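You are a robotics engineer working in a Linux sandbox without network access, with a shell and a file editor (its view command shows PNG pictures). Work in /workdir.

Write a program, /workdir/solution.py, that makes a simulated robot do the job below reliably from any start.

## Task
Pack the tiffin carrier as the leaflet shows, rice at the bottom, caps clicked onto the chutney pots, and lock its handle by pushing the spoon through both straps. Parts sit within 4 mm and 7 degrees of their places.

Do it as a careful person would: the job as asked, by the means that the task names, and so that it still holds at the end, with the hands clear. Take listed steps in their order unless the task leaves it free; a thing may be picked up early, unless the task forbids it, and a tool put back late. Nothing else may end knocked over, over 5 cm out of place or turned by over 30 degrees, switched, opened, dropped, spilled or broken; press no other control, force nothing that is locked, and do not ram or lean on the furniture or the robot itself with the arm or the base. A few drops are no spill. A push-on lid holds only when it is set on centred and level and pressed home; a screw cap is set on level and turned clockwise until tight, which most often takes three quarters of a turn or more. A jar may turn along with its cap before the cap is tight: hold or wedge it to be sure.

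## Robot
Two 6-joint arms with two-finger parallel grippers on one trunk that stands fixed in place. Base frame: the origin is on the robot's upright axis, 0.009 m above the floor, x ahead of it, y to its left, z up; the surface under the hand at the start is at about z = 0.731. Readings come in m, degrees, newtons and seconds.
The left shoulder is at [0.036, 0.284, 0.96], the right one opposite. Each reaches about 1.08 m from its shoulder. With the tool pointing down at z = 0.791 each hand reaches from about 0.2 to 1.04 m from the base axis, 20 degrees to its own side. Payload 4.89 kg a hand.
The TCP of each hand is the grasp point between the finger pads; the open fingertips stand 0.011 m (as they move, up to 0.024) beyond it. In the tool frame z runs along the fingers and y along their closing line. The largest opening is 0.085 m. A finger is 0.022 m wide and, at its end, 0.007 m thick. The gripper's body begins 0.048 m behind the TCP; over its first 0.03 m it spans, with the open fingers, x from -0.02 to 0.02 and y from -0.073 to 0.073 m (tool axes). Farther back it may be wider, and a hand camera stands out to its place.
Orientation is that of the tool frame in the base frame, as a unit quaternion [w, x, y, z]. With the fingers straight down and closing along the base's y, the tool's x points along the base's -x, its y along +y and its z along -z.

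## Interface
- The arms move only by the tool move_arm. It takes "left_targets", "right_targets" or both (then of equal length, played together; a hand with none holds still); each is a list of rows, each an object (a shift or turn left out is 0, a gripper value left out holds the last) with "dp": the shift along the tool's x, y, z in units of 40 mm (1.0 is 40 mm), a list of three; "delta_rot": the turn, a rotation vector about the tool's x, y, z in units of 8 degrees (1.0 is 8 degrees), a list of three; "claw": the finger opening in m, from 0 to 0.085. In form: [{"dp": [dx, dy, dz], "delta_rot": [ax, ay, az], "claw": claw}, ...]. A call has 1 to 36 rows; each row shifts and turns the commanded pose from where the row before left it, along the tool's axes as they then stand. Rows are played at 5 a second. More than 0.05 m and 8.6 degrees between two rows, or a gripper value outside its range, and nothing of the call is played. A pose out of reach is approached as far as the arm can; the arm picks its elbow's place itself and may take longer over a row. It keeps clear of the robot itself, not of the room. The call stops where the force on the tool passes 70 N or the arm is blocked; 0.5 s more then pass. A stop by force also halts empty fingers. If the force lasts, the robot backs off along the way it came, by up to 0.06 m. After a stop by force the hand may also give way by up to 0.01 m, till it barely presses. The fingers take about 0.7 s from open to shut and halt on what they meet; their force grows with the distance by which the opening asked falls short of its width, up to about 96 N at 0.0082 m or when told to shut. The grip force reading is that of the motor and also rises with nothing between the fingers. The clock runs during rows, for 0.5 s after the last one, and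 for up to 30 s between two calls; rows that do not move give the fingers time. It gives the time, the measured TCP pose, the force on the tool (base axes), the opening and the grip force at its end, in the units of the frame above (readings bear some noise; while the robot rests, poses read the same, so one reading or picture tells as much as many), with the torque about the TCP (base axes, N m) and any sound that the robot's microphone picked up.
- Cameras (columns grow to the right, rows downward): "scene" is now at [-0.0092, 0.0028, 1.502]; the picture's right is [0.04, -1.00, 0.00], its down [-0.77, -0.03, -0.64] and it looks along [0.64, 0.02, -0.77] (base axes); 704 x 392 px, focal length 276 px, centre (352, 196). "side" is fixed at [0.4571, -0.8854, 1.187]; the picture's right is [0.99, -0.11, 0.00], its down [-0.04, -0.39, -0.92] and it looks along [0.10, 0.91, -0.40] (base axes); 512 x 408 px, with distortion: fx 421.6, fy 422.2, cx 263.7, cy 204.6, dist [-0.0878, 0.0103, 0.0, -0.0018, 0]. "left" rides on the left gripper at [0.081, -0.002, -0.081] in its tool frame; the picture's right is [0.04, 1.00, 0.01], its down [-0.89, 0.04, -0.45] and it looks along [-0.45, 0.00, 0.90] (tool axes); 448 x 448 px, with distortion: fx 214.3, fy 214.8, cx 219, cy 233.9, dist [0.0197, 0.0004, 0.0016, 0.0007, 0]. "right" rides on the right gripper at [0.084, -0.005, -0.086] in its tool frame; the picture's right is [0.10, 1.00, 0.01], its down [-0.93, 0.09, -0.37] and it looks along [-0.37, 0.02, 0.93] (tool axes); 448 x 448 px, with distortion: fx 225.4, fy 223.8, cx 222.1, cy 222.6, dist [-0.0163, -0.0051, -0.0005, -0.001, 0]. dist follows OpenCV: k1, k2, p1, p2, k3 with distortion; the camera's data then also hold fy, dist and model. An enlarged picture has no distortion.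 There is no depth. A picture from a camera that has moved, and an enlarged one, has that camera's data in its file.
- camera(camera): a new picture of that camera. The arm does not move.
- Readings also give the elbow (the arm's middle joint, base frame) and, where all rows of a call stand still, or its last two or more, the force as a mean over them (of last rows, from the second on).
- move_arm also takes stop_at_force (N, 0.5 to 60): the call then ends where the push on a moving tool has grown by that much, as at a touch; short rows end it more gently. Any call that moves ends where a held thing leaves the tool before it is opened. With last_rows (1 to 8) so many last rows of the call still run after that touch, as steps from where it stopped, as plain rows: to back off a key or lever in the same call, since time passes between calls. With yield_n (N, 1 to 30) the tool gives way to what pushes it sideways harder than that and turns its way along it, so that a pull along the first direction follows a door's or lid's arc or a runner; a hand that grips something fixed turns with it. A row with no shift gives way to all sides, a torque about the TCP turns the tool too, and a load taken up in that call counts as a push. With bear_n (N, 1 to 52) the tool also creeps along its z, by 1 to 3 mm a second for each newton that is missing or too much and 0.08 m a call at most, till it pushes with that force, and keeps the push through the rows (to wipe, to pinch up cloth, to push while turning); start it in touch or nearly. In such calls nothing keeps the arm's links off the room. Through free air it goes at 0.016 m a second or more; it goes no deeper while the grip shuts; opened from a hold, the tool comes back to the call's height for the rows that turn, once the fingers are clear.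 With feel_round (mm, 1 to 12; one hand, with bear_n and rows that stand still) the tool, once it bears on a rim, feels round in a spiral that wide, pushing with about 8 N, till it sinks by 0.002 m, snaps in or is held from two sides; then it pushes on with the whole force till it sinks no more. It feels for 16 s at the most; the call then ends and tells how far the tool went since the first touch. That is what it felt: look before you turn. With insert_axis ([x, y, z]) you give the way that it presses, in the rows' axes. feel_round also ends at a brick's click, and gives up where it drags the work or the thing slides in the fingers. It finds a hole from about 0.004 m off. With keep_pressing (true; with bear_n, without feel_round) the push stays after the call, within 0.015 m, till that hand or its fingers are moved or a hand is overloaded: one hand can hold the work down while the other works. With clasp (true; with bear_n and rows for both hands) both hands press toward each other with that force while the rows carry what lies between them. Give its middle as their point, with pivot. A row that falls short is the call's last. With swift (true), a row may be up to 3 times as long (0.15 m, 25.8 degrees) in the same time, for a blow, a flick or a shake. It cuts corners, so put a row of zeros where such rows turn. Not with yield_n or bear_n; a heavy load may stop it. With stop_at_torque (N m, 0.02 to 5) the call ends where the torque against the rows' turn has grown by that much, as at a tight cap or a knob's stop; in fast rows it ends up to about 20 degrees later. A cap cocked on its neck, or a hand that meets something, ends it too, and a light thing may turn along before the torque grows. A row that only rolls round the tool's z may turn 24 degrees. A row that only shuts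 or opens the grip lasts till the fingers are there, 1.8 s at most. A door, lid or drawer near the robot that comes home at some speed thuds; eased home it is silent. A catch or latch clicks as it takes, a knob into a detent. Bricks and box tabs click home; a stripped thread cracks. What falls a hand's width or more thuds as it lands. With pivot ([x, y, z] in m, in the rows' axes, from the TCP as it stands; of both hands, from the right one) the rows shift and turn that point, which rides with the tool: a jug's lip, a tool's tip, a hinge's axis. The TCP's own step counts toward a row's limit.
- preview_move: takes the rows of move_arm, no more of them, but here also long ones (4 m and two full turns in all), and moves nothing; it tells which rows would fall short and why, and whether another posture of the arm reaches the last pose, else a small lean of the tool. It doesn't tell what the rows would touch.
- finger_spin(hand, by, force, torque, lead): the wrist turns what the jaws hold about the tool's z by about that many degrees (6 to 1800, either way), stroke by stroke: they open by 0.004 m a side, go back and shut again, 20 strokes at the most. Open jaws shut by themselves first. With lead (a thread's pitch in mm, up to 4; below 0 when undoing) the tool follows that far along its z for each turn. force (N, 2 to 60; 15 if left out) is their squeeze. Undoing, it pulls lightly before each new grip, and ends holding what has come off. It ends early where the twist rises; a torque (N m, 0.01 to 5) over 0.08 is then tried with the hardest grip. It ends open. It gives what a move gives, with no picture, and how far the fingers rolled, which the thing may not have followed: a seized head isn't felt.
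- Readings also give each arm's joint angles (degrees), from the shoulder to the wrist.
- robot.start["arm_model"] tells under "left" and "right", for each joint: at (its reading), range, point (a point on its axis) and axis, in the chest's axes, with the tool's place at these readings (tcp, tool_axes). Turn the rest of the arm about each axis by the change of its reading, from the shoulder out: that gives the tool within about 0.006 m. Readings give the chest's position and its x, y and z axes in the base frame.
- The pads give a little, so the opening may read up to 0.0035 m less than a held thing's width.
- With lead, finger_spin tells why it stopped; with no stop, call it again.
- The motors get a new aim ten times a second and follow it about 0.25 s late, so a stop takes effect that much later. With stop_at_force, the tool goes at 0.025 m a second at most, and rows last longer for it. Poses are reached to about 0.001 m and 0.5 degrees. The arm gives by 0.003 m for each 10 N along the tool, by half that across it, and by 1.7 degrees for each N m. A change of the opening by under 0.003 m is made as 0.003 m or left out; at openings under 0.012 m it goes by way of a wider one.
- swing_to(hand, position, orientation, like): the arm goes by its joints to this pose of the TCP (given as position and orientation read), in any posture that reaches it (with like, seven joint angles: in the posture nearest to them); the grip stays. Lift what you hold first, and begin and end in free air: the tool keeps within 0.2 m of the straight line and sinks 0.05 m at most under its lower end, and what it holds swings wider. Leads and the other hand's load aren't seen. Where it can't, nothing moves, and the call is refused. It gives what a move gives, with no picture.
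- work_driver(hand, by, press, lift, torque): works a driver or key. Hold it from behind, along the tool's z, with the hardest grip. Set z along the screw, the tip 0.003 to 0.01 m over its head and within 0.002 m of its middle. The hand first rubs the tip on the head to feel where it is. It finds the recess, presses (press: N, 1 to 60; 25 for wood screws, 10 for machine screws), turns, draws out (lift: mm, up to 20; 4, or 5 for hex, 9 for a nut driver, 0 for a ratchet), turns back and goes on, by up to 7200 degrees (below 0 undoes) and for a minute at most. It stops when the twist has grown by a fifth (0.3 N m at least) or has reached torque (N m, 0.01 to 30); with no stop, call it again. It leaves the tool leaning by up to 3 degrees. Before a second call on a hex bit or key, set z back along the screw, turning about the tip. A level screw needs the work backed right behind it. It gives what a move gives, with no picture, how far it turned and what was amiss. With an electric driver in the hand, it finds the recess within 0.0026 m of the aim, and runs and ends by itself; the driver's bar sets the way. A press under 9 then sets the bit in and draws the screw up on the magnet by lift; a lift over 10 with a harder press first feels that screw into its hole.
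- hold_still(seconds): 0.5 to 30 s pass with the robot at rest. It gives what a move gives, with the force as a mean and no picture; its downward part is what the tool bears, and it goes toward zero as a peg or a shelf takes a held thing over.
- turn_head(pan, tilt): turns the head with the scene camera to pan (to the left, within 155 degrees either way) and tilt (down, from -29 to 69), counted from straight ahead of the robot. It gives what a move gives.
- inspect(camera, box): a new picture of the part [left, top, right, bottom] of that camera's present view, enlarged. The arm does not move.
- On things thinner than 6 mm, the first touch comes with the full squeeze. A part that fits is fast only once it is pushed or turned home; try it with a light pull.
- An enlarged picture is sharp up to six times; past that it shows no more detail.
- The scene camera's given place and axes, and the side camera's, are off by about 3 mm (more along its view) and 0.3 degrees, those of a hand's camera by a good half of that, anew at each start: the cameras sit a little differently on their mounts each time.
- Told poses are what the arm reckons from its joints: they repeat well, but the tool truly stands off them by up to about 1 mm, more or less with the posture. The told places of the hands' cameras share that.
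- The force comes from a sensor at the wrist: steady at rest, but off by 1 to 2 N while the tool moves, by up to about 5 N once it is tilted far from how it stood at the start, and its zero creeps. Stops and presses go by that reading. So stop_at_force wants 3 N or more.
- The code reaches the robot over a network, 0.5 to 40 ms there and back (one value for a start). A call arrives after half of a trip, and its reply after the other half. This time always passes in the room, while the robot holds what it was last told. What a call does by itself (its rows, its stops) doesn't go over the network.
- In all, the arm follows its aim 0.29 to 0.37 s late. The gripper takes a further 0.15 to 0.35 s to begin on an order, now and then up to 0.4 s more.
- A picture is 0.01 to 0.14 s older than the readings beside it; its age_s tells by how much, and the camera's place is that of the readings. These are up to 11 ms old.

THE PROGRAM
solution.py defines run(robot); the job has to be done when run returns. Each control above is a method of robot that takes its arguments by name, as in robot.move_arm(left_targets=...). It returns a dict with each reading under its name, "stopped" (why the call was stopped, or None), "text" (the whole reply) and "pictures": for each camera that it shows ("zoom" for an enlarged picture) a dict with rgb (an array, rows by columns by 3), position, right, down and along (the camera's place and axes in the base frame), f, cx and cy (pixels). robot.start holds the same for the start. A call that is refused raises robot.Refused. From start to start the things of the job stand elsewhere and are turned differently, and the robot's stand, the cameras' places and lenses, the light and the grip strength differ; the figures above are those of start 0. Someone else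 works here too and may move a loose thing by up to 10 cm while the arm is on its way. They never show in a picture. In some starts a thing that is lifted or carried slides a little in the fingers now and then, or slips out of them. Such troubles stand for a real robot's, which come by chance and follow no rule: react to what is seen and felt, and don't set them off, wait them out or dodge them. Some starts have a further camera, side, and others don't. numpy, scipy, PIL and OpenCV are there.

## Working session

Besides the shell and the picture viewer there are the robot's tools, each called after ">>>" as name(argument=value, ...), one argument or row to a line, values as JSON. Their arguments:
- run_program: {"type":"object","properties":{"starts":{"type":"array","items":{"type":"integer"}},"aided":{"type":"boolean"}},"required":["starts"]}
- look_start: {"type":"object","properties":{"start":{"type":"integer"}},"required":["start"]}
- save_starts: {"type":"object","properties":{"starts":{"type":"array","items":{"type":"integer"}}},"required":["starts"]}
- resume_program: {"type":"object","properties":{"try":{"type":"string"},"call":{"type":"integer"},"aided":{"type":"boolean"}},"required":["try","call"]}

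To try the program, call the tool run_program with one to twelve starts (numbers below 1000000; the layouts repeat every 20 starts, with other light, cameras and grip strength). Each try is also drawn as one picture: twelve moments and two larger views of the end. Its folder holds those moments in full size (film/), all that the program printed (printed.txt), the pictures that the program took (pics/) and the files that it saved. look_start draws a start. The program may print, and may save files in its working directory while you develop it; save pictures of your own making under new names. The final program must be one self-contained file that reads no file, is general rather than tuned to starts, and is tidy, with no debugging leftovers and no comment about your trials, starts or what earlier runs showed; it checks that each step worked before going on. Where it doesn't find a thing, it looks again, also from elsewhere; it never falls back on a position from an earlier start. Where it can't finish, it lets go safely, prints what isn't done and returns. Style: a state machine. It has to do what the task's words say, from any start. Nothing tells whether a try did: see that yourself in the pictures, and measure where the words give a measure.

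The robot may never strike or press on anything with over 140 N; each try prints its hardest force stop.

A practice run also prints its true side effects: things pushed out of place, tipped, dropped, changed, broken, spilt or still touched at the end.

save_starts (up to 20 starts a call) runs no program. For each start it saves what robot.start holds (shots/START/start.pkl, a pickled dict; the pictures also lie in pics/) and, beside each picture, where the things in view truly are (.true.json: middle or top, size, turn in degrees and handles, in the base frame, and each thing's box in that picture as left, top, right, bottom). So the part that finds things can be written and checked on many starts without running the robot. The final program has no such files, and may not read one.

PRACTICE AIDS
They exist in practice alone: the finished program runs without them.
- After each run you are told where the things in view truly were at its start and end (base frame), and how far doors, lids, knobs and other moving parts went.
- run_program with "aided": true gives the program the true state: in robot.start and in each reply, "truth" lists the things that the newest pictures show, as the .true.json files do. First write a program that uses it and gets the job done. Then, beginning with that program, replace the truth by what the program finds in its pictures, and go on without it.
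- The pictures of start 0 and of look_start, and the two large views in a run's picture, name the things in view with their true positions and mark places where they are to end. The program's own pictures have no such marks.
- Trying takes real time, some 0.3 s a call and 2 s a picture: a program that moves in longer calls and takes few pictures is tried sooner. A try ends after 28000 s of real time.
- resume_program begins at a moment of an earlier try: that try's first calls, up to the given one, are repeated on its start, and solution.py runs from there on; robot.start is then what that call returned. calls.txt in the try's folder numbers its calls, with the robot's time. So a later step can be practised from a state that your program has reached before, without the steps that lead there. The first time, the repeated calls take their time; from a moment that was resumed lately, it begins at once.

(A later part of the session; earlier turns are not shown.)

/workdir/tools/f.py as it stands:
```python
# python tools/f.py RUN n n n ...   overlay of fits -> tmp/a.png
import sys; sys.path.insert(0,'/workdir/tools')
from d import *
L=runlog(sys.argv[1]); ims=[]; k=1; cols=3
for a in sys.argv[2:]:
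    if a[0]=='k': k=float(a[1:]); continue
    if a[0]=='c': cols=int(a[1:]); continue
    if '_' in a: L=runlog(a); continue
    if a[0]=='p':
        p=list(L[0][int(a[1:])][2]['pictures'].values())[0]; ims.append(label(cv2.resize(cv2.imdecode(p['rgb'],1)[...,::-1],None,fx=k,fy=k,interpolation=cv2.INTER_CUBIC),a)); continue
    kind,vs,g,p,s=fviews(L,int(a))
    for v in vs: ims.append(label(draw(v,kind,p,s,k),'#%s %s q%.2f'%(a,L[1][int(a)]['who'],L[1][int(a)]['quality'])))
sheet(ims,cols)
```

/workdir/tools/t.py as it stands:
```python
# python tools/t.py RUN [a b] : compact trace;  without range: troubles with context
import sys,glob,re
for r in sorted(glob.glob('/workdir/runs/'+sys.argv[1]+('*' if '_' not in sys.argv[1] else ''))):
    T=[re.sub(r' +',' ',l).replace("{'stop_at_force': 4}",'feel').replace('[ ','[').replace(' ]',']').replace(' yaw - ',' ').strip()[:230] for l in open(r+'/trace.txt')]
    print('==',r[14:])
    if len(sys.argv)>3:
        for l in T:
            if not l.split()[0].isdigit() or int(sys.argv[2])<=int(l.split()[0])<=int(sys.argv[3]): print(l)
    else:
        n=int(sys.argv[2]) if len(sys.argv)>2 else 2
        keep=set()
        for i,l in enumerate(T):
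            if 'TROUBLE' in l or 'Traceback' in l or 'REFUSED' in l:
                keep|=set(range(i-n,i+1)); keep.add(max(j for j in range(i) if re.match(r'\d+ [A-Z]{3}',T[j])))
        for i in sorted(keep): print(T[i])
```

>>> run_program(
  starts=[20,21,22,23,24,25,26,27,28,29,43,44],
  aided=true,
)

```text
start 20: the program ran to its end; ended at 1567 s after 949 calls; force stops 0; side effects: none; picture: runs/028_start20/film.png
truly, at the start (base frame, m): lemon rice tin middle [0.543, 0.198, 0.765], turned 90.0 degrees; quartered tiffin tin middle [0.547, -0.185, 0.765], turned 28.0 degrees; green lined tiffin tin middle [0.72, 0.209, 0.765], turned 128.0 degrees; small idli middle [0.508, -0.338, 0.753], turned -135.0 degrees; small idli middle [0.495, 0.426, 0.742], turned -145.0 degrees; small idli middle [0.628, 0.367, 0.753], turned -174.0 degrees; small idli middle [0.794, 0.385, 0.745], turned 48.0 degrees; chutney pot middle [0.68, 0.393, 0.756], turned 78.0 degrees; laddu middle [0.62, 0.148, 0.758], turned 24.0 degrees; chutney pot middle [0.681, -0.281, 0.756], turned -163.0 degrees; laddu middle [0.646, -0.071, 0.758], turned -7.0 degrees; tiffin lid middle [0.711, -0.173, 0.751], turned -32.0 degrees; tiffin carrier handle middle [0.578, 0.012, 0.77], turned -68.0 degrees; long locking spoon middle [0.511, 0.021, 0.755], turned -88.0 degrees; blue pot cap middle [0.616, -0.292, 0.748], turned 21.0 degrees; blue pot cap middle [0.801, -0.325, 0.744], turned -16.0 degrees
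truly, at the end (base frame, m): lemon rice tin middle [0.695, 0.034, 0.769], turned 93.0 degrees; quartered tiffin tin middle [0.696, 0.034, 0.812], turned 93.0 degrees; green lined tiffin tin middle [0.696, 0.033, 0.855], turned 92.0 degrees; small idli middle [0.668, 0.06, 0.804], turned -32.0 degrees; small idli middle [0.721, 0.062, 0.804], turned -177.0 degrees; small idli middle [0.721, 0.01, 0.804], turned -81.0 degrees; small idli middle [0.669, 0.008, 0.804], turned 91.0 degrees; chutney pot middle [0.666, 0.032, 0.849], turned 140.0 degrees; laddu middle [0.698, -0.007, 0.852], turned 10.0 degrees; chutney pot middle [0.729, 0.035, 0.849], turned -116.0 degrees; laddu middle [0.696, 0.073, 0.852], turned 72.0 degrees; tiffin lid middle [0.697, 0.033, 0.883], turned -15.0 degrees; tiffin carrier handle middle [0.695, 0.035, 0.92], turned 92.0 degrees; long locking spoon middle [0.696, 0.018, 0.898], turned -88.0 degrees; blue pot cap middle [0.729, 0.035, 0.862], turned -6.0 degrees; blue pot cap middle [0.666, 0.032, 0.862], turned 16.0 degrees
spoon: it doesn't go into its place
spoon: it isn't to be seen in its place
spoon: it doesn't go into its place
spoon: it was set aside for a better grip
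spoon: it isn't where it was last seen
spoon: it slipped out of the fingers
spoon: it isn't where it was last seen
The tiffin carrier is packed and locked.
real 1522 s, cpu 71 s, calls 950

start 21: the program ran to its end; ended at 1163 s after 676 calls; force stops 0; side effects: none; picture: runs/028_start21/film.png
truly, at the start (base frame, m): lemon rice tin middle [0.649, 0.208, 0.783], turned -71.0 degrees; quartered tiffin tin middle [0.457, 0.22, 0.783], turned -168.0 degrees; green lined tiffin tin middle [0.485, -0.179, 0.783], turned 122.0 degrees; small idli middle [0.61, -0.339, 0.77], turned -23.0 degrees; small idli middle [0.508, 0.434, 0.758], turned -26.0 degrees; small idli middle [0.425, 0.417, 0.761], turned 83.0 degrees; small idli middle [0.656, 0.356, 0.77], turned -153.0 degrees; chutney pot middle [0.426, -0.288, 0.773], turned 44.0 degrees; laddu middle [0.459, 0.322, 0.775], turned 148.0 degrees; chutney pot middle [0.406, 0.328, 0.773], turned -51.0 degrees; laddu middle [0.55, -0.11, 0.775], turned 137.0 degrees; tiffin lid middle [0.648, -0.151, 0.768], turned -67.0 degrees; tiffin carrier handle middle [0.503, 0.027, 0.787], turned 101.0 degrees; long locking spoon middle [0.434, 0.004, 0.772], turned -87.0 degrees; blue pot cap middle [0.526, -0.343, 0.764], turned 69.0 degrees; blue pot cap middle [0.757, -0.3, 0.759], turned 166.0 degrees
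truly, at the end (base frame, m): lemon rice tin middle [0.627, 0.019, 0.787], turned -89.0 degrees; quartered tiffin tin middle [0.627, 0.019, 0.831], turned -89.0 degrees; green lined tiffin tin middle [0.628, 0.018, 0.876], turned 91.0 degrees; small idli middle [0.653, 0.048, 0.823], turned 22.0 degrees; small idli middle [0.652, -0.007, 0.823], turned -1.0 degrees; small idli middle [0.601, -0.01, 0.823], turned 180.0 degrees; small idli middle [0.598, 0.046, 0.823], turned 163.0 degrees; chutney pot middle [0.66, 0.018, 0.87], turned 120.0 degrees; laddu middle [0.627, 0.058, 0.873], turned 164.0 degrees; chutney pot middle [0.595, 0.018, 0.87], turned -18.0 degrees; laddu middle [0.629, -0.024, 0.873], turned 49.0 degrees; tiffin lid middle [0.628, 0.018, 0.906], turned -51.0 degrees; tiffin carrier handle middle [0.626, 0.019, 0.944], turned 91.0 degrees; long locking spoon middle [0.626, -0.005, 0.921], turned -89.0 degrees; blue pot cap middle [0.66, 0.018, 0.884], turned 70.0 degrees; blue pot cap middle [0.595, 0.018, 0.884], turned 168.0 degrees
spoon: it has turned in the fingers
The tiffin carrier is packed and locked.
real 1063 s, cpu 53 s, calls 677

start 22: the program ran to its end; ended at 1118 s after 616 calls; force stops 0; side effects: none; picture: runs/028_start22/film.png
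truly, at the start (base frame, m): lemon rice tin middle [0.495, 0.153, 0.768], turned 82.0 degrees; quartered tiffin tin middle [0.475, -0.233, 0.768], turned 64.0 degrees; green lined tiffin tin middle [0.668, 0.16, 0.768], turned 144.0 degrees; small idli middle [0.442, 0.345, 0.756], turned -31.0 degrees; small idli middle [0.527, 0.361, 0.75], turned -15.0 degrees; small idli middle [0.635, 0.369, 0.745], turned -146.0 degrees; small idli middle [0.727, 0.318, 0.756], turned 69.0 degrees; chutney pot middle [0.439, -0.348, 0.759], turned 17.0 degrees; laddu middle [0.58, 0.091, 0.761], turned 0.0 degrees; chutney pot middle [0.579, -0.336, 0.759], turned -58.0 degrees; laddu middle [0.573, -0.129, 0.761], turned -75.0 degrees; tiffin lid middle [0.642, -0.212, 0.754], turned -21.0 degrees; tiffin carrier handle middle [0.517, -0.04, 0.772], turned 105.0 degrees; long locking spoon middle [0.45, -0.019, 0.758], turned -93.0 degrees; blue pot cap middle [0.52, -0.345, 0.751], turned 137.0 degrees; blue pot cap middle [0.774, -0.371, 0.739], turned -42.0 degrees
truly, at the end (base frame, m): lemon rice tin middle [0.634, -0.031, 0.772], turned 86.0 degrees; quartered tiffin tin middle [0.634, -0.03, 0.815], turned 86.0 degrees; green lined tiffin tin middle [0.634, -0.03, 0.858], turned 86.0 degrees; small idli middle [0.656, -0.057, 0.806], turned 9.0 degrees; small idli middle [0.606, -0.052, 0.806], turned 159.0 degrees; small idli middle [0.661, -0.005, 0.806], turned 179.0 degrees; small idli middle [0.611, -0.001, 0.806], turned 140.0 degrees; chutney pot middle [0.665, -0.031, 0.852], turned -17.0 degrees; laddu middle [0.637, 0.009, 0.854], turned -156.0 degrees; chutney pot middle [0.602, -0.029, 0.852], turned -122.0 degrees; laddu middle [0.631, -0.069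, 0.854], turned 102.0 degrees; tiffin lid middle [0.635, -0.03, 0.886], turned -10.0 degrees; tiffin carrier handle middle [0.633, -0.031, 0.922], turned 86.0 degrees; long locking spoon middle [0.631, -0.049, 0.9], turned -95.0 degrees; blue pot cap middle [0.602, -0.029, 0.865], turned 134.0 degrees; blue pot cap middle [0.665, -0.031, 0.865], turned -47.0 degrees
The tiffin carrier is packed and locked.
real 961 s, cpu 54 s, calls 617

start 23: the program ran to its end; ended at 1140 s after 619 calls; force stops 0; side effects: none; picture: runs/028_start23/film.png
truly, at the start (base frame, m): lemon rice tin middle [0.48, 0.201, 0.774], turned -151.0 degrees; quartered tiffin tin middle [0.641, 0.242, 0.774], turned -109.0 degrees; green lined tiffin tin middle [0.511, -0.198, 0.774], turned 35.0 degrees; small idli middle [0.659, -0.3, 0.761], turned 7.0 degrees; small idli middle [0.466, 0.421, 0.749], turned 96.0 degrees; small idli middle [0.584, 0.422, 0.754], turned 77.0 degrees; small idli middle [0.722, 0.389, 0.753], turned 40.0 degrees; chutney pot middle [0.461, -0.324, 0.764], turned 85.0 degrees; laddu middle [0.56, 0.111, 0.766], turned 169.0 degrees; chutney pot middle [0.406, 0.358, 0.764], turned 147.0 degrees; laddu middle [0.397, 0.034, 0.755], turned -111.0 degrees; tiffin lid middle [0.673, -0.174, 0.759], turned 82.0 degrees; tiffin carrier handle middle [0.508, 0.005, 0.778], turned -89.0 degrees; long locking spoon middle [0.462, 0.012, 0.763], turned -87.0 degrees; blue pot cap middle [0.574, -0.293, 0.756], turned 33.0 degrees; blue pot cap middle [0.797, -0.379, 0.744], turned -91.0 degrees
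truly, at the end (base frame, m): lemon rice tin middle [0.647, 0.032, 0.777], turned -84.0 degrees; quartered tiffin tin middle [0.647, 0.032, 0.821], turned -84.0 degrees; green lined tiffin tin middle [0.646, 0.032, 0.864], turned 96.0 degrees; small idli middle [0.67, 0.062, 0.812], turned -77.0 degrees; small idli middle [0.673, 0.01, 0.812], turned 151.0 degrees; small idli middle [0.619, 0.055, 0.812], turned 150.0 degrees; small idli middle [0.621, 0.004, 0.812], turned 89.0 degrees; chutney pot middle [0.677, 0.035, 0.859], turned 46.0 degrees; laddu middle [0.642, 0.073, 0.861], turned -49.0 degrees; chutney pot middle [0.613, 0.029, 0.859], turned 18.0 degrees; laddu middle [0.651, -0.008, 0.861], turned -15.0 degrees; tiffin lid middle [0.647, 0.033, 0.893], turned 103.0 degrees; tiffin carrier handle middle [0.646, 0.031, 0.93], turned -84.0 degrees; long locking spoon middle [0.647, 0.014, 0.908], turned -84.0 degrees; blue pot cap middle [0.613, 0.029, 0.872], turned 69.0 degrees; blue pot cap middle [0.677, 0.035, 0.872], turned -70.0 degrees
The tiffin carrier is packed and locked.
real 1035 s, cpu 53 s, calls 620

start 24: the program ran to its end; ended at 1134 s after 616 calls; force stops 0; side effects: none; picture: runs/028_start24/film.png
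truly, at the start (base frame, m): lemon rice tin middle [0.57, 0.215, 0.777], turned -141.0 degrees; quartered tiffin tin middle [0.521, -0.196, 0.777], turned -20.0 degrees; green lined tiffin tin middle [0.747, 0.207, 0.777], turned -19.0 degrees; small idli middle [0.509, 0.352, 0.764], turned 118.0 degrees; small idli middle [0.636, 0.413, 0.757], turned 74.0 degrees; small idli middle [0.705, 0.381, 0.764], turned -6.0 degrees; small idli middle [0.821, 0.31, 0.764], turned -93.0 degrees; chutney pot middle [0.467, -0.305, 0.767], turned -5.0 degrees; laddu middle [0.584, 0.323, 0.769], turned 13.0 degrees; chutney pot middle [0.626, -0.362, 0.767], turned 163.0 degrees; laddu middle [0.614, -0.068, 0.769], turned -96.0 degrees; tiffin lid middle [0.687, -0.224, 0.762], turned -166.0 degrees; tiffin carrier handle middle [0.566, -0.007, 0.781], turned 74.0 degrees; long locking spoon middle [0.506, 0.026, 0.767], turned -91.0 degrees; blue pot cap middle [0.547, -0.303, 0.759], turned -21.0 degrees; blue pot cap middle [0.706, -0.359, 0.759], turned -122.0 degrees
truly, at the end (base frame, m): lemon rice tin middle [0.698, 0.003, 0.781], turned -95.0 degrees; quartered tiffin tin middle [0.698, 0.003, 0.825], turned 85.0 degrees; green lined tiffin tin middle [0.698, 0.004, 0.869], turned -96.0 degrees; small idli middle [0.721, -0.027, 0.816], turned 144.0 degrees; small idli middle [0.668, -0.02, 0.816], turned 171.0 degrees; small idli middle [0.727, 0.028, 0.816], turned -72.0 degrees; small idli middle [0.672, 0.033, 0.816], turned 4.0 degrees; chutney pot middle [0.73, 0.002, 0.863], turned -40.0 degrees; laddu middle [0.694, -0.036, 0.866], turned -7.0 degrees; chutney pot middle [0.666, 0.008, 0.863], turned -127.0 degrees; laddu middle [0.703, 0.044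, 0.866], turned -13.0 degrees; tiffin lid middle [0.699, 0.004, 0.899], turned -173.0 degrees; tiffin carrier handle middle [0.698, 0.003, 0.936], turned 84.0 degrees; long locking spoon middle [0.695, -0.014, 0.913], turned -96.0 degrees; blue pot cap middle [0.666, 0.008, 0.877], turned -27.0 degrees; blue pot cap middle [0.73, 0.002, 0.877], turned -97.0 degrees
The tiffin carrier is packed and locked.
real 1005 s, cpu 52 s, calls 617

start 25: the program ran to its end; ended at 1158 s after 653 calls; force stops 0; side effects: none; picture: runs/028_start25/film.png
truly, at the start (base frame, m): lemon rice tin middle [0.478, -0.23, 0.771], turned -167.0 degrees; quartered tiffin tin middle [0.69, 0.157, 0.771], turned -160.0 degrees; green lined tiffin tin middle [0.52, 0.187, 0.771], turned 151.0 degrees; small idli middle [0.46, 0.279, 0.758], turned -97.0 degrees; small idli middle [0.58, 0.38, 0.747], turned -87.0 degrees; small idli middle [0.65, 0.373, 0.747], turned 112.0 degrees; small idli middle [0.811, 0.289, 0.747], turned -110.0 degrees; chutney pot middle [0.434, -0.382, 0.761], turned 151.0 degrees; laddu middle [0.582, 0.079, 0.763], turned -25.0 degrees; chutney pot middle [0.593, -0.386, 0.761], turned 23.0 degrees; laddu middle [0.554, -0.15, 0.763], turned -151.0 degrees; tiffin lid middle [0.639, -0.236, 0.756], turned -1.0 degrees; tiffin carrier handle middle [0.509, -0.052, 0.775], turned 80.0 degrees; long locking spoon middle [0.464, -0.02, 0.761], turned -96.0 degrees; blue pot cap middle [0.5, -0.341, 0.753], turned -93.0 degrees; blue pot cap middle [0.766, -0.411, 0.741], turned -167.0 degrees
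truly, at the end (base frame, m): lemon rice tin middle [0.653, -0.034, 0.775], turned -95.0 degrees; quartered tiffin tin middle [0.653, -0.034, 0.819], turned -95.0 degrees; green lined tiffin tin middle [0.652, -0.034, 0.863], turned 85.0 degrees; small idli middle [0.676, -0.061, 0.81], turned 60.0 degrees; small idli middle [0.682, -0.009, 0.81], turned -124.0 degrees; small idli middle [0.627, -0.005, 0.81], turned 149.0 degrees; small idli middle [0.624, -0.059, 0.81], turned 111.0 degrees; chutney pot middle [0.62, -0.032, 0.857], turned 131.0 degrees; laddu middle [0.656, 0.006, 0.86], turned 134.0 degrees; chutney pot middle [0.685, -0.037, 0.857], turned -27.0 degrees; laddu middle [0.648, -0.075, 0.86], turned -67.0 degrees; tiffin lid middle [0.652, -0.034, 0.892], turned 22.0 degrees; tiffin carrier handle middle [0.653, -0.035, 0.929], turned 85.0 degrees; long locking spoon middle [0.65, -0.056, 0.907], turned -95.0 degrees; blue pot cap middle [0.62, -0.032, 0.87], turned -98.0 degrees; blue pot cap middle [0.685, -0.037, 0.87], turned 173.0 degrees
The tiffin carrier is packed and locked.
real 1073 s, cpu 55 s, calls 654

start 26: the program ran to its end; ended at 1324 s after 690 calls; force stops 0; side effects: none; picture: runs/028_start26/film.png
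truly, at the start (base frame, m): lemon rice tin middle [0.552, -0.161, 0.781], turned 86.0 degrees; quartered tiffin tin middle [0.733, 0.249, 0.781], turned -160.0 degrees; green lined tiffin tin middle [0.558, 0.243, 0.781], turned -35.0 degrees; small idli middle [0.63, 0.429, 0.76], turned 143.0 degrees; small idli middle [0.483, 0.35, 0.768], turned -149.0 degrees; small idli middle [0.787, 0.368, 0.768], turned -2.0 degrees; small idli middle [0.772, 0.428, 0.76], turned 106.0 degrees; chutney pot middle [0.516, -0.282, 0.771], turned 149.0 degrees; laddu middle [0.659, 0.115, 0.773], turned -91.0 degrees; chutney pot middle [0.695, -0.337, 0.771], turned 130.0 degrees; laddu middle [0.621, -0.072, 0.773], turned -172.0 degrees; tiffin lid middle [0.711, -0.177, 0.766], turned 114.0 degrees; tiffin carrier handle middle [0.591, 0.045, 0.785], turned 90.0 degrees; long locking spoon middle [0.516, 0.028, 0.77], turned -88.0 degrees; blue pot cap middle [0.589, -0.282, 0.763], turned 75.0 degrees; blue pot cap middle [0.896, -0.221, 0.751], turned 75.0 degrees
truly, at the end (base frame, m): lemon rice tin middle [0.712, 0.028, 0.785], turned 89.0 degrees; quartered tiffin tin middle [0.711, 0.027, 0.829], turned -91.0 degrees; green lined tiffin tin middle [0.709, 0.026, 0.873], turned -91.0 degrees; small idli middle [0.685, 0.001, 0.82], turned -38.0 degrees; small idli middle [0.737, -0.001, 0.82], turned 15.0 degrees; small idli middle [0.738, 0.054, 0.82], turned -37.0 degrees; small idli middle [0.683, 0.054, 0.82], turned 150.0 degrees; chutney pot middle [0.741, 0.025, 0.867], turned -75.0 degrees; laddu middle [0.708, -0.015, 0.87], turned 44.0 degrees; chutney pot middle [0.675, 0.027, 0.867], turned -125.0 degrees; laddu middle [0.71, 0.067, 0.87],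 turned -158.0 degrees; tiffin lid middle [0.71, 0.026, 0.902], turned 127.0 degrees; tiffin carrier handle middle [0.711, 0.028, 0.94], turned 89.0 degrees; long locking spoon middle [0.71, 0.009, 0.917], turned -91.0 degrees; blue pot cap middle [0.675, 0.027, 0.88], turned 121.0 degrees; blue pot cap middle [0.741, 0.025, 0.88], turned 103.0 degrees
laddu 1: it was set aside for a better grip
spoon: the right arm was stopped on its way
spoon: it has turned in the fingers
The tiffin carrier is packed and locked.
real 1128 s, cpu 59 s, calls 691

start 27: the program ran to its end; ended at 1171 s after 636 calls; force stops 0; side effects: none; picture: runs/028_start27/film.png
truly, at the start (base frame, m): lemon rice tin middle [0.668, 0.177, 0.772], turned 48.0 degrees; quartered tiffin tin middle [0.538, -0.248, 0.772], turned -88.0 degrees; green lined tiffin tin middle [0.5, 0.172, 0.772], turned 95.0 degrees; small idli middle [0.742, 0.369, 0.758], turned 52.0 degrees; small idli middle [0.607, 0.345, 0.758], turned -39.0 degrees; small idli middle [0.45, 0.336, 0.758], turned -90.0 degrees; small idli middle [0.496, -0.352, 0.758], turned 84.0 degrees; chutney pot middle [0.579, 0.293, 0.761], turned 8.0 degrees; laddu middle [0.584, 0.076, 0.764], turned -22.0 degrees; chutney pot middle [0.708, -0.352, 0.761], turned 81.0 degrees; laddu middle [0.61, -0.113, 0.764], turned 94.0 degrees; tiffin lid middle [0.721, -0.229, 0.756], turned -24.0 degrees; tiffin carrier handle middle [0.534, -0.027, 0.776], turned 109.0 degrees; long locking spoon middle [0.487, -0.035, 0.761], turned -82.0 degrees; blue pot cap middle [0.556, -0.379, 0.753], turned 20.0 degrees; blue pot cap middle [0.876, -0.273, 0.741], turned 13.0 degrees
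truly, at the end (base frame, m): lemon rice tin middle [0.682, -0.026, 0.776], turned 92.0 degrees; quartered tiffin tin middle [0.682, -0.024, 0.822], turned -88.0 degrees; green lined tiffin tin middle [0.682, -0.024, 0.867], turned 92.0 degrees; small idli middle [0.709, 0.005, 0.813], turned 38.0 degrees; small idli middle [0.655, -0.054, 0.813], turned -34.0 degrees; small idli middle [0.71, -0.052, 0.813], turned -128.0 degrees; small idli middle [0.654, 0.004, 0.813], turned 57.0 degrees; chutney pot middle [0.648, -0.026, 0.861], turned -64.0 degrees; laddu middle [0.683, -0.066, 0.864], turned -20.0 degrees; chutney pot middle [0.716, -0.022, 0.861], turned 128.0 degrees; laddu middle [0.68, 0.016, 0.864], turned 138.0 degrees; tiffin lid middle [0.682, -0.024, 0.898], turned -7.0 degrees; tiffin carrier handle middle [0.681, -0.025, 0.937], turned 92.0 degrees; long locking spoon middle [0.683, -0.044, 0.913], turned -88.0 degrees; blue pot cap middle [0.648, -0.026, 0.875], turned 67.0 degrees; blue pot cap middle [0.716, -0.022, 0.875], turned 122.0 degrees
quartered tin: it has moved
quartered tin: it isn't where it was last seen
The tiffin carrier is packed and locked.
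real 1028 s, cpu 58 s, calls 637

start 28: the program ran to its end; ended at 1162 s after 626 calls; force stops 0; side effects: none; picture: runs/028_start28/film.png
truly, at the start (base frame, m): lemon rice tin middle [0.457, -0.111, 0.78], turned 111.0 degrees; quartered tiffin tin middle [0.419, 0.287, 0.78], turned -82.0 degrees; green lined tiffin tin middle [0.62, 0.332, 0.78], turned 129.0 degrees; small idli middle [0.437, 0.509, 0.756], turned -81.0 degrees; small idli middle [0.5, 0.474, 0.767], turned -115.0 degrees; small idli middle [0.616, 0.511, 0.759], turned -35.0 degrees; small idli middle [0.437, -0.269, 0.767], turned -30.0 degrees; chutney pot middle [0.421, 0.411, 0.77], turned 77.0 degrees; laddu middle [0.554, 0.204, 0.772], turned -47.0 degrees; chutney pot middle [0.625, -0.204, 0.77], turned -133.0 degrees; laddu middle [0.552, 0.009, 0.772], turned -86.0 degrees; tiffin lid middle [0.621, -0.068, 0.765], turned -53.0 degrees; tiffin carrier handle middle [0.471, 0.087, 0.784], turned -83.0 degrees; long locking spoon middle [0.417, 0.097, 0.77], turned -86.0 degrees; blue pot cap middle [0.505, -0.22, 0.762], turned -160.0 degrees; blue pot cap middle [0.69, -0.317, 0.751], turned -21.0 degrees
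truly, at the end (base frame, m): lemon rice tin middle [0.605, 0.112, 0.784], turned 97.0 degrees; quartered tiffin tin middle [0.604, 0.111, 0.827], turned -82.0 degrees; green lined tiffin tin middle [0.604, 0.109, 0.871], turned 97.0 degrees; small idli middle [0.627, 0.142, 0.819], turned -121.0 degrees; small idli middle [0.631, 0.09, 0.819], turned -82.0 degrees; small idli middle [0.584, 0.084, 0.819], turned 106.0 degrees; small idli middle [0.574, 0.134, 0.819], turned -83.0 degrees; chutney pot middle [0.571, 0.105, 0.865], turned -52.0 degrees; laddu middle [0.61, 0.072, 0.867], turned -71.0 degrees; chutney pot middle [0.636, 0.113, 0.865], turned -65.0 degrees; laddu middle [0.599, 0.149, 0.867], turned -79.0 degrees; tiffin lid middle [0.605, 0.109, 0.9], turned -45.0 degrees; tiffin carrier handle middle [0.605, 0.111, 0.936], turned -83.0 degrees; long locking spoon middle [0.607, 0.094, 0.914], turned -83.0 degrees; blue pot cap middle [0.571, 0.105, 0.878], turned -153.0 degrees; blue pot cap middle [0.636, 0.113, 0.878], turned 32.0 degrees
The tiffin carrier is packed and locked.
real 1023 s, cpu 54 s, calls 627

start 29: the program ran to its end; ended at 972 s after 505 calls; force stops 0; side effects: none; picture: runs/028_start29/film.png
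truly, at the start (base frame, m): lemon rice tin middle [0.668, 0.2, 0.776], turned -122.0 degrees; quartered tiffin tin middle [0.61, -0.234, 0.776], turned 163.0 degrees; green lined tiffin tin middle [0.831, 0.16, 0.776], turned -172.0 degrees; small idli middle [0.639, 0.365, 0.762], turned 137.0 degrees; small idli middle [0.798, 0.281, 0.762], turned 35.0 degrees; small idli middle [0.751, 0.346, 0.762], turned 59.0 degrees; small idli middle [0.578, -0.34, 0.762], turned -49.0 degrees; chutney pot middle [0.88, 0.331, 0.765], turned 35.0 degrees; laddu middle [0.716, 0.071, 0.768], turned -99.0 degrees; chutney pot middle [0.731, -0.396, 0.765], turned -110.0 degrees; laddu middle [0.707, -0.125, 0.768], turned -119.0 degrees; tiffin lid middle [0.802, -0.258, 0.76], turned 147.0 degrees; tiffin carrier handle middle [0.668, 0.032, 0.78], turned -75.0 degrees; long locking spoon middle [0.601, -0.023, 0.765], turned -94.0 degrees; blue pot cap middle [0.643, -0.39, 0.757], turned 178.0 degrees; blue pot cap middle [0.926, -0.359, 0.745], turned 169.0 degrees
truly, at the end (base frame, m): lemon rice tin middle [0.803, -0.041, 0.78], turned -97.0 degrees; quartered tiffin tin middle [0.803, -0.041, 0.826], turned 84.0 degrees; green lined tiffin tin middle [0.803, -0.042, 0.871], turned -96.0 degrees; small idli middle [0.828, -0.071, 0.817], turned 116.0 degrees; small idli middle [0.835, -0.017, 0.817], turned -47.0 degrees; small idli middle [0.779, -0.01, 0.817], turned 141.0 degrees; small idli middle [0.771, -0.066, 0.817], turned 67.0 degrees; chutney pot middle [0.769, -0.037, 0.865], turned 180.0 degrees; laddu middle [0.716, 0.071, 0.768], turned -99.0 degrees; chutney pot middle [0.836, -0.047, 0.865], turned -161.0 degrees; laddu middle [0.707, -0.125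, 0.768], turned -119.0 degrees; tiffin lid middle [0.802, -0.258, 0.76], turned 147.0 degrees; tiffin carrier handle middle [0.668, 0.032, 0.78], turned -75.0 degrees; long locking spoon middle [0.601, -0.023, 0.765], turned -94.0 degrees; blue pot cap middle [0.836, -0.047, 0.879], turned 128.0 degrees; blue pot cap middle [0.925, -0.053, 0.751], turned 153.0 degrees
idli 4: it has moved
idli 4: it isn't where it was last seen
cap 1: the right arm did not get where it was sent
cap 2: it isn't where it was last seen
cap 2: no hand can get at it
cap 2: no hand can get at it
cap 2: no hand can get at it
cap 2: no hand can get at it
cap 2: no hand can get at it
cap 2: no hand can get at it
cap 2: no hand can get at it
cap 2: no hand can get at it
cap 2: no hand can get at it
cap 2: no hand can get at it
cap 2: no hand can get at it
Not done: cap 2, laddu 1, laddu 2, lid, handle, spoon
real 814 s, cpu 55 s, calls 506

start 43: the program ran to its end; ended at 1806 s after 1040 calls; force stops 0; side effects: none; picture: runs/028_start43/film.png
truly, at the start (base frame, m): lemon rice tin middle [0.48, 0.201, 0.774], turned -151.0 degrees; quartered tiffin tin middle [0.641, 0.242, 0.774], turned -109.0 degrees; green lined tiffin tin middle [0.511, -0.198, 0.774], turned 35.0 degrees; small idli middle [0.659, -0.3, 0.761], turned 7.0 degrees; small idli middle [0.468, 0.421, 0.749], turned 98.0 degrees; small idli middle [0.584, 0.422, 0.754], turned 77.0 degrees; small idli middle [0.723, 0.389, 0.752], turned 39.0 degrees; chutney pot middle [0.461, -0.324, 0.764], turned 85.0 degrees; laddu middle [0.56, 0.111, 0.766], turned 169.0 degrees; chutney pot middle [0.406, 0.358, 0.764], turned 147.0 degrees; laddu middle [0.397, 0.034, 0.755], turned -111.0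 degrees; tiffin lid middle [0.673, -0.174, 0.759], turned 82.0 degrees; tiffin carrier handle middle [0.508, 0.005, 0.778], turned -89.0 degrees; long locking spoon middle [0.462, 0.012, 0.763], turned -87.0 degrees; blue pot cap middle [0.574, -0.292, 0.756], turned 33.0 degrees; blue pot cap middle [0.797, -0.379, 0.744], turned -91.0 degrees
truly, at the end (base frame, m): lemon rice tin middle [0.644, 0.033, 0.777], turned -83.0 degrees; quartered tiffin tin middle [0.645, 0.033, 0.821], turned -83.0 degrees; green lined tiffin tin middle [0.644, 0.033, 0.864], turned 97.0 degrees; small idli middle [0.671, 0.012, 0.812], turned 175.0 degrees; small idli middle [0.668, 0.063, 0.812], turned 75.0 degrees; small idli middle [0.617, 0.056, 0.812], turned 151.0 degrees; small idli middle [0.622, 0.002, 0.812], turned 95.0 degrees; chutney pot middle [0.677, 0.037, 0.859], turned 47.0 degrees; laddu middle [0.638, 0.072, 0.861], turned -48.0 degrees; chutney pot middle [0.613, 0.028, 0.859], turned -174.0 degrees; laddu middle [0.649, -0.007, 0.861], turned -14.0 degrees; tiffin lid middle [0.645, 0.032, 0.893], turned 119.0 degrees; tiffin carrier handle middle [0.644, 0.032, 0.93], turned -83.0 degrees; long locking spoon middle [0.645, 0.014, 0.908], turned -83.0 degrees; blue pot cap middle [0.613, 0.028, 0.872], turned 55.0 degrees; blue pot cap middle [0.677, 0.037, 0.872], turned -68.0 degrees
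pot 2: the left arm did not get where it was sent
spoon: the right arm was stopped on its way
spoon: it doesn't go into its place
spoon: it has turned in the fingers
spoon: it was set aside for a better grip
spoon: it isn't where it was last seen
spoon: the right arm did not get where it was sent
spoon: it isn't where it was last seen
spoon: it doesn't go into its place
spoon: it doesn't go into its place
spoon: it was set aside for a better grip
spoon: it isn't where it was last seen
The tiffin carrier is packed and locked.
real 1908 s, cpu 76 s, calls 1041

start 44: the program ran to its end; ended at 1112 s after 615 calls; force stops 0; side effects: none; picture: runs/028_start44/film.png
truly, at the start (base frame, m): lemon rice tin middle [0.57, 0.215, 0.777], turned -141.0 degrees; quartered tiffin tin middle [0.521, -0.196, 0.777], turned -20.0 degrees; green lined tiffin tin middle [0.747, 0.207, 0.777], turned -19.0 degrees; small idli middle [0.509, 0.352, 0.764], turned 118.0 degrees; small idli middle [0.636, 0.413, 0.757], turned 74.0 degrees; small idli middle [0.705, 0.381, 0.764], turned -6.0 degrees; small idli middle [0.821, 0.31, 0.764], turned -93.0 degrees; chutney pot middle [0.467, -0.305, 0.767], turned -5.0 degrees; laddu middle [0.584, 0.323, 0.769], turned 13.0 degrees; chutney pot middle [0.626, -0.362, 0.767], turned 163.0 degrees; laddu middle [0.614, -0.068, 0.769], turned -96.0 degrees; tiffin lid middle [0.687, -0.224, 0.762], turned -166.0 degrees; tiffin carrier handle middle [0.566, -0.007, 0.781], turned 74.0 degrees; long locking spoon middle [0.506, 0.026, 0.767], turned -91.0 degrees; blue pot cap middle [0.547, -0.303, 0.759], turned -21.0 degrees; blue pot cap middle [0.706, -0.359, 0.759], turned -122.0 degrees
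truly, at the end (base frame, m): lemon rice tin middle [0.698, 0.003, 0.781], turned -97.0 degrees; quartered tiffin tin middle [0.698, 0.003, 0.825], turned 84.0 degrees; green lined tiffin tin middle [0.698, 0.002, 0.869], turned -96.0 degrees; small idli middle [0.721, -0.028, 0.816], turned -25.0 degrees; small idli middle [0.67, -0.022, 0.816], turned 169.0 degrees; small idli middle [0.728, 0.026, 0.816], turned -102.0 degrees; small idli middle [0.673, 0.033, 0.816], turned 127.0 degrees; chutney pot middle [0.732, -0.002, 0.863], turned -41.0 degrees; laddu middle [0.693, -0.039, 0.866], turned -9.0 degrees; chutney pot middle [0.667, 0.006, 0.863], turned -127.0 degrees; laddu middle [0.703, 0.043, 0.866], turned -12.0 degrees; tiffin lid middle [0.699, 0.002, 0.899], turned -172.0 degrees; tiffin carrier handle middle [0.697, 0.004, 0.936], turned 84.0 degrees; long locking spoon middle [0.695, -0.015, 0.913], turned -96.0 degrees; blue pot cap middle [0.667, 0.006, 0.877], turned -23.0 degrees; blue pot cap middle [0.732, -0.002, 0.877], turned -113.0 degrees
The tiffin carrier is packed and locked.
real 981 s, cpu 51 s, calls 616
```

```bash
cd /workdir && cp -r src tmp/src028; grep -n "LOOK spoon" runs/028_start{20,21,26,43}/trace.txt | head -30 | cut -d: -f1,3 | tr '\n' ' '; echo; python tools/t.py 028_start21 610 680 | cut -c1-200
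```

```text
runs/028_start20/trace.txt: 578 LOOK spoon right runs/028_start20/trace.txt: 730 LOOK spoon right runs/028_start20/trace.txt: 830 LOOK spoon right runs/028_start20/trace.txt: 841 LOOK spoon right runs/028_start20/trace.txt: 883 LOOK spoon right runs/028_start20/trace.txt: 887 LOOK spoon right runs/028_start21/trace.txt: 595 LOOK spoon left runs/028_start26/trace.txt: 617 LOOK spoon left runs/028_start26/trace.txt: 634 LOOK spoon right runs/028_start43/trace.txt: 603 LOOK spoon right runs/028_start43/trace.txt: 619 LOOK spoon right runs/028_start43/trace.txt: 780 LOOK spoon right runs/028_start43/trace.txt: 791 LOOK spoon right runs/028_start43/trace.txt: 808 LOOK spoon right runs/028_start43/trace.txt: 812 LOOK spoon right runs/028_start43/trace.txt: 993 LOOK spoon right runs/028_start43/trace.txt:1004 LOOK spoon right 
== 028_start21
610 AIM spoon
614 #217 remeasure seated handle q 0.58 [625.7 15.6 917.8] d [-0.5 -1.4 -0.] yaw 91.9 tilt 0.0
615 #218 measure_load spoon q 0.91 [554.1 -60.9 1028.4] d [0.2 0.2 -0.3] yaw -88.0 tilt 0.4 | err [0.1 1.1 1.4] yaw -0.0 tilt* 0
615 cost 0.15 [629.2 -94.5 937.6] yaw -88 pitch 52.0 roll -0.3 way [5.5 -167.2 0.] cpu 0.3
615 PLACE spoon
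619 #219 measure_load spoon q 0.76 [631.8 -169. 921.8] d [0.2 0.2 -0.9] yaw -88.1 tilt 0.7 | err [-0.2 2. 3.8] yaw -0.1 tilt* 2
621 r feel [634.4 -253.2 937.4] F [0.1, -1.6, -2.8] w 28.5 g 73.2 TOUCH
622 r feel [634.6 -252.8 937.4] F [-0.2, -1.4, -3.0] w 28.5 g 72.6 TOUCH
624 #220 measure_load spoon q 0.77 [631.1 -163. 921.7] d [-0.4 0. -0.7] yaw -88.1 tilt 0.5 | err [0.1 2. 2.7] yaw -0.1 tilt* 1
628 r feel [629.2 -107.2 938.4] F [0.0, -1.8, -2.9] w 28.5 g 73.0 TOUCH
629 r feel [629.2 -107. 938.2] F [0.3, -1.7, -3.0] w 28.5 g 72.6 TOUCH
631 #221 measure_load spoon q 0.52 [626.4 -17.3 922.7] d [0.3 -0.2 -0.5] yaw -88.3 tilt 1.0 | err [0.5 1.7 1.7] yaw -0.3 tilt* 2
633 r feel [628.5 -106.9 937.6] F [-0.1, -2.2, -2.8] w 28.5 g 72.8 TOUCH
634 r feel [628.6 -106.9 937.6] F [0.0, -2.0, -2.8] w 28.5 g 73.0 TOUCH
636 #222 measure_load spoon q 0.65 [625.2 -18. 914.6] d [0.2 -0.8 -7.7] yaw -88.2 tilt 6.1 | err [0.2 1.3 -5.4] yaw -0.2 tilt* 2
636 !! TROUBLE it has turned in the fingers
636 RECOVER spoon
637 #223 measure_load spoon q 0.66 [625.1 -18. 914.7] d [-0.1 0.1 0.] yaw -88.3 tilt 6.1 | err [0.1 1.4 -5.4] yaw -0.3 tilt* 2
639 AIM spoon
643 #224 remeasure seated handle q 0.50 [625.4 14.7 917.8] d [-0.3 -0.9 0.] yaw 91.3 tilt 0.0
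644 #225 measure_load spoon q 0.92 [549.7 -84.1 1034.] d [0. -0. 6.3] yaw -88.2 tilt 4.6 | err [-0.3 1.6 1.] yaw -0.2 tilt* 5
644 cost 0.14 [628.1 -96.2 937.1] yaw -89 pitch 54.3 roll -0.2 way [3.7 -167.3 0.] cpu 0.3
644 PLACE spoon
648 #226 measure_load spoon q 0.90 [629.6 -169.6 922.3] d [0.3 0.1 -0.3] yaw -88.8 tilt 0.2 | err [0.6 2.4 0.3] yaw 0.2 tilt* 1
650 r feel [631.4 -248.2 937.1] F [0.2, -2.8, -3.2] w 28.5 g 72.4 TOUCH
651 r feel [631.5 -248.2 937.2] F [0.0, -2.3, -2.8] w 28.5 g 72.2 TOUCH
653 #227 measure_load spoon q 0.89 [629.2 -158.5 922.8] d [-0.3 -0.1 0.1] yaw -88.8 tilt 0.2 | err [0.2 1.5 0.8] yaw 0.2 tilt* 1
655 r feel [631.5 -248.5 937.8] F [0.1, -1.9, -3.0] w 28.5 g 72.7 TOUCH
656 r feel [631.6 -248.5 937.8] F [-0.3, -1.8, -3.0] w 28.5 g 73.0 TOUCH
658 #228 measure_load spoon q 0.89 [629.2 -158.6 924.5] d [-0.1 -0.3 0.] yaw -88.8 tilt 0.3 | err [0.2 1.4 0.5] yaw 0.2 tilt* 1
660 r feel [630.3 -248.5 937.1] F [-0.4, -2.4, -2.7] w 28.5 g 71.8 TOUCH
661 r feel [630.4 -248.5 937.1] F [-0.1, -2.0, -2.9] w 28.5 g 72.8 TOUCH
663 #229 measure_load spoon q 0.90 [628.3 -158.7 922.8] d [0.2 -0. 0.1] yaw -88.7 tilt 0.4 | err [0.2 1.3 0.8] yaw 0.3 tilt* 1
668 r feel [627.6 -95.6 934.7] F [0.1, -2.0, -3.0] w 28.5 g 72.5
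669 r claw 39.9 [627.6 -95.6 934.7] F [0.1, -2.0, -2.8] w 40.3 g 0.1
671 CHECK spoon
675 #230 remeasure spoon q 0.52 [624.5 -3.9 922.8] d [-1.2 -0.8 0.] yaw -89.0 tilt 0.0 | err [-1.5 1.1 4.8] yaw 0.0 tilt* 0
675 #231 remeasure spoon q 0.61 [624.1 -5.1 918.8] d [1.3 -1.5 10.9] yaw -88.1 tilt 0.0 | err [-1.9 -0.1 0.8] yaw 0.9 tilt* 0
675 #232 check spoon q 0.52 [624.5 -3.9 922.8] d [-1.2 -0.8 0.] yaw -89.0 tilt 0.0 | err [-1.5 1.1 4.8] yaw 0.0 tilt* 0
675 FINISH None
```

```bash
cd /workdir && python tools/f.py 028_start21 217 219 221 226 228 && grep -E "check handle|remeasure seated|remeasure straps" runs/028_start21/trace.txt | tail -5 | cut -c1-200; python tools/t.py 028_start20 575 680 | cut -c1-170 | awk 'NR<22 || /feel/ && NR%3==0 || /TROUBLE|seated/'
```

```text
 547   #195 remeasure straps q 0.47 [626.8  16.2 761. ] d [ 0.2 -2.1  0. ] yaw 91.8 tilt 0.0  
 581   #207 remeasure straps q 0.65 [627.   18.4 761. ] d [0.3 0.  0. ] yaw 91.8 tilt 0.0  
 595   #212 check handle q 0.66 [626.1  17.  917.9] d [-0.8 -1.4 -0. ] yaw 91.8 tilt 0.0  | err [0.1 1.  2.4] yaw -0.2 tilt* 0
 614   #217 remeasure seated handle q 0.58 [625.7  15.6 917.8] d [-0.5 -1.4 -0. ] yaw 91.9 tilt 0.0  
 643   #224 remeasure seated handle q 0.50 [625.4  14.7 917.8] d [-0.3 -0.9  0. ] yaw 91.3 tilt 0.0  
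== 028_start20
578 #204 remeasure handle q 0.60 [696.3 28.9 889.4] d [0.3 -1.9 -0.] yaw 93.1 tilt 0.0 | err [0.3 -2.1 -3.1] yaw 0.1 tilt* 0
578 #205 remeasure handle q 0.69 [695.6 30.6 894.1] d [0.2 0.7 2.2] yaw 93.4 tilt 0.0 | err [-0.4 -0.4 1.6] yaw 0.4 tilt* 0
578 #206 check handle q 0.60 [696.3 28.9 889.4] d [0.3 -1.9 -0.] yaw 93.1 tilt 0.0 | err [0.3 -2.1 -3.1] yaw 0.1 tilt* 0
578 LOOK spoon right
582 #207 remeasure spoon q 0.78 [511.2 20.1 755.2] d [-0.7 0.5 2.9] yaw -87.6 tilt 0.0 | err [0.2 -0.9 3.2] yaw 0.4 tilt* 0
582 #208 look spoon q 0.78 [511.2 20.1 755.2] d [-0.6 0.5 -0.7] yaw -87.6 tilt 0.0 | err [0.2 -0.9 3.2] yaw 0.4 tilt* 0
582 PLAN spoon
582 cost 0.36 [514.9 -67.5 769.8] yaw -88 pitch 52.0 roll 0.0 way [0. 0. 45.] cpu 0.1
582 TAKE spoon right
585 #209 take spoon q 0.90 [511.2 19.2 754.9] d [-0. -0.9 -0.3] yaw -87.6 tilt 0.0 | err [0.2 -1.8 2.9] yaw 0.4 tilt* 0
587 r feel [514.7 -68.4 769.9] F [-1.0, -5.7, -3.6] w 38.1 g 0.1
588 r claw 29.7 [514.6 -68.5 769.9] F [-1.0, -6.0, -3.9] w 29.9 g 0.1
589 r claw 0.0 [514.6 -68.5 770.] F [-0.9, -5.9, -3.8] w 28.8 g 27.1
590 r {'stop_at_force': 5} [514.5 -67.4 815.] F [-0.9, -5.4, -5.1] w 28.8 g 27.0
591 #210 measure_load spoon q 0.94 [511. 20.6 799.6] d [0. 0.4 -0.3] yaw -87.6 tilt 0.4 | err [0. -1.3 2.6] yaw 0.4 tilt* 0
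592 AIM spoon
596 #211 remeasure seated handle q 0.58 [696.1 31.8 889.5] d [-0.2 2.9 0.] yaw 93.0 tilt 0.0
597 #212 measure_load spoon q 0.95 [620.6 -58.8 994.5] d [0.2 0.9 -0.6] yaw -87.0 tilt 0.5 | err [0.6 -0.8 2.5] yaw -0.0 tilt* 0
597 cost 0.16 [701.4 -74.1 909.] yaw -87 pitch 53.2 roll -0.1 way [8.4 -158.9 0.] cpu 0.3
597 PLACE spoon
604 r feel [709.7 -228.5 908.3] F [-1.0, -6.7, -4.7] w 28.8 g 27.0 TOUCH
609 r feel [709.2 -227.8 910.6] F [-0.9, -6.2, -5.0] w 28.8 g 26.7 TOUCH
614 r feel [709.4 -227. 908.8] F [-0.9, -7.1, -4.7] w 28.8 g 26.8 TOUCH
619 r feel [709.3 -227.2 910.2] F [-0.3, -7.0, -4.6] w 28.8 g 27.1 TOUCH
624 r feel [708.1 -227. 908.6] F [-0.5, -6.9, -4.5] w 28.8 g 26.8 TOUCH
629 r feel [709.3 -227.1 907.4] F [-0.6, -6.4, -4.8] w 28.8 g 26.7 TOUCH
634 r feel [709.6 -227.3 909.1] F [-0.8, -7.0, -4.0] w 28.8 g 26.6 TOUCH
639 r feel [710. -227. 909.5] F [-0.7, -7.0, -4.6] w 28.8 g 26.7 TOUCH
644 r feel [708.6 -227. 908.8] F [-0.6, -6.8, -4.6] w 28.8 g 27.2 TOUCH
649 r feel [708.8 -227.1 907.4] F [-1.0, -6.7, -4.6] w 28.8 g 26.9 TOUCH
654 r feel [709.9 -227.2 907.8] F [-0.9, -6.9, -5.3] w 28.8 g 26.6 TOUCH
661 r feel [702. -88.8 909.2] F [-0.9, -6.6, -4.7] w 28.8 g 27.1 TOUCH
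666 r feel [702.1 -88.7 909.4] F [-0.7, -7.0, -4.5] w 28.8 g 26.5 TOUCH
667 !! TROUBLE it doesn't go into its place
674 #227 remeasure seated handle q 0.56 [696.1 32.6 889.5] d [0. 0.7 0.1] yaw 92.7 tilt 0.0
```

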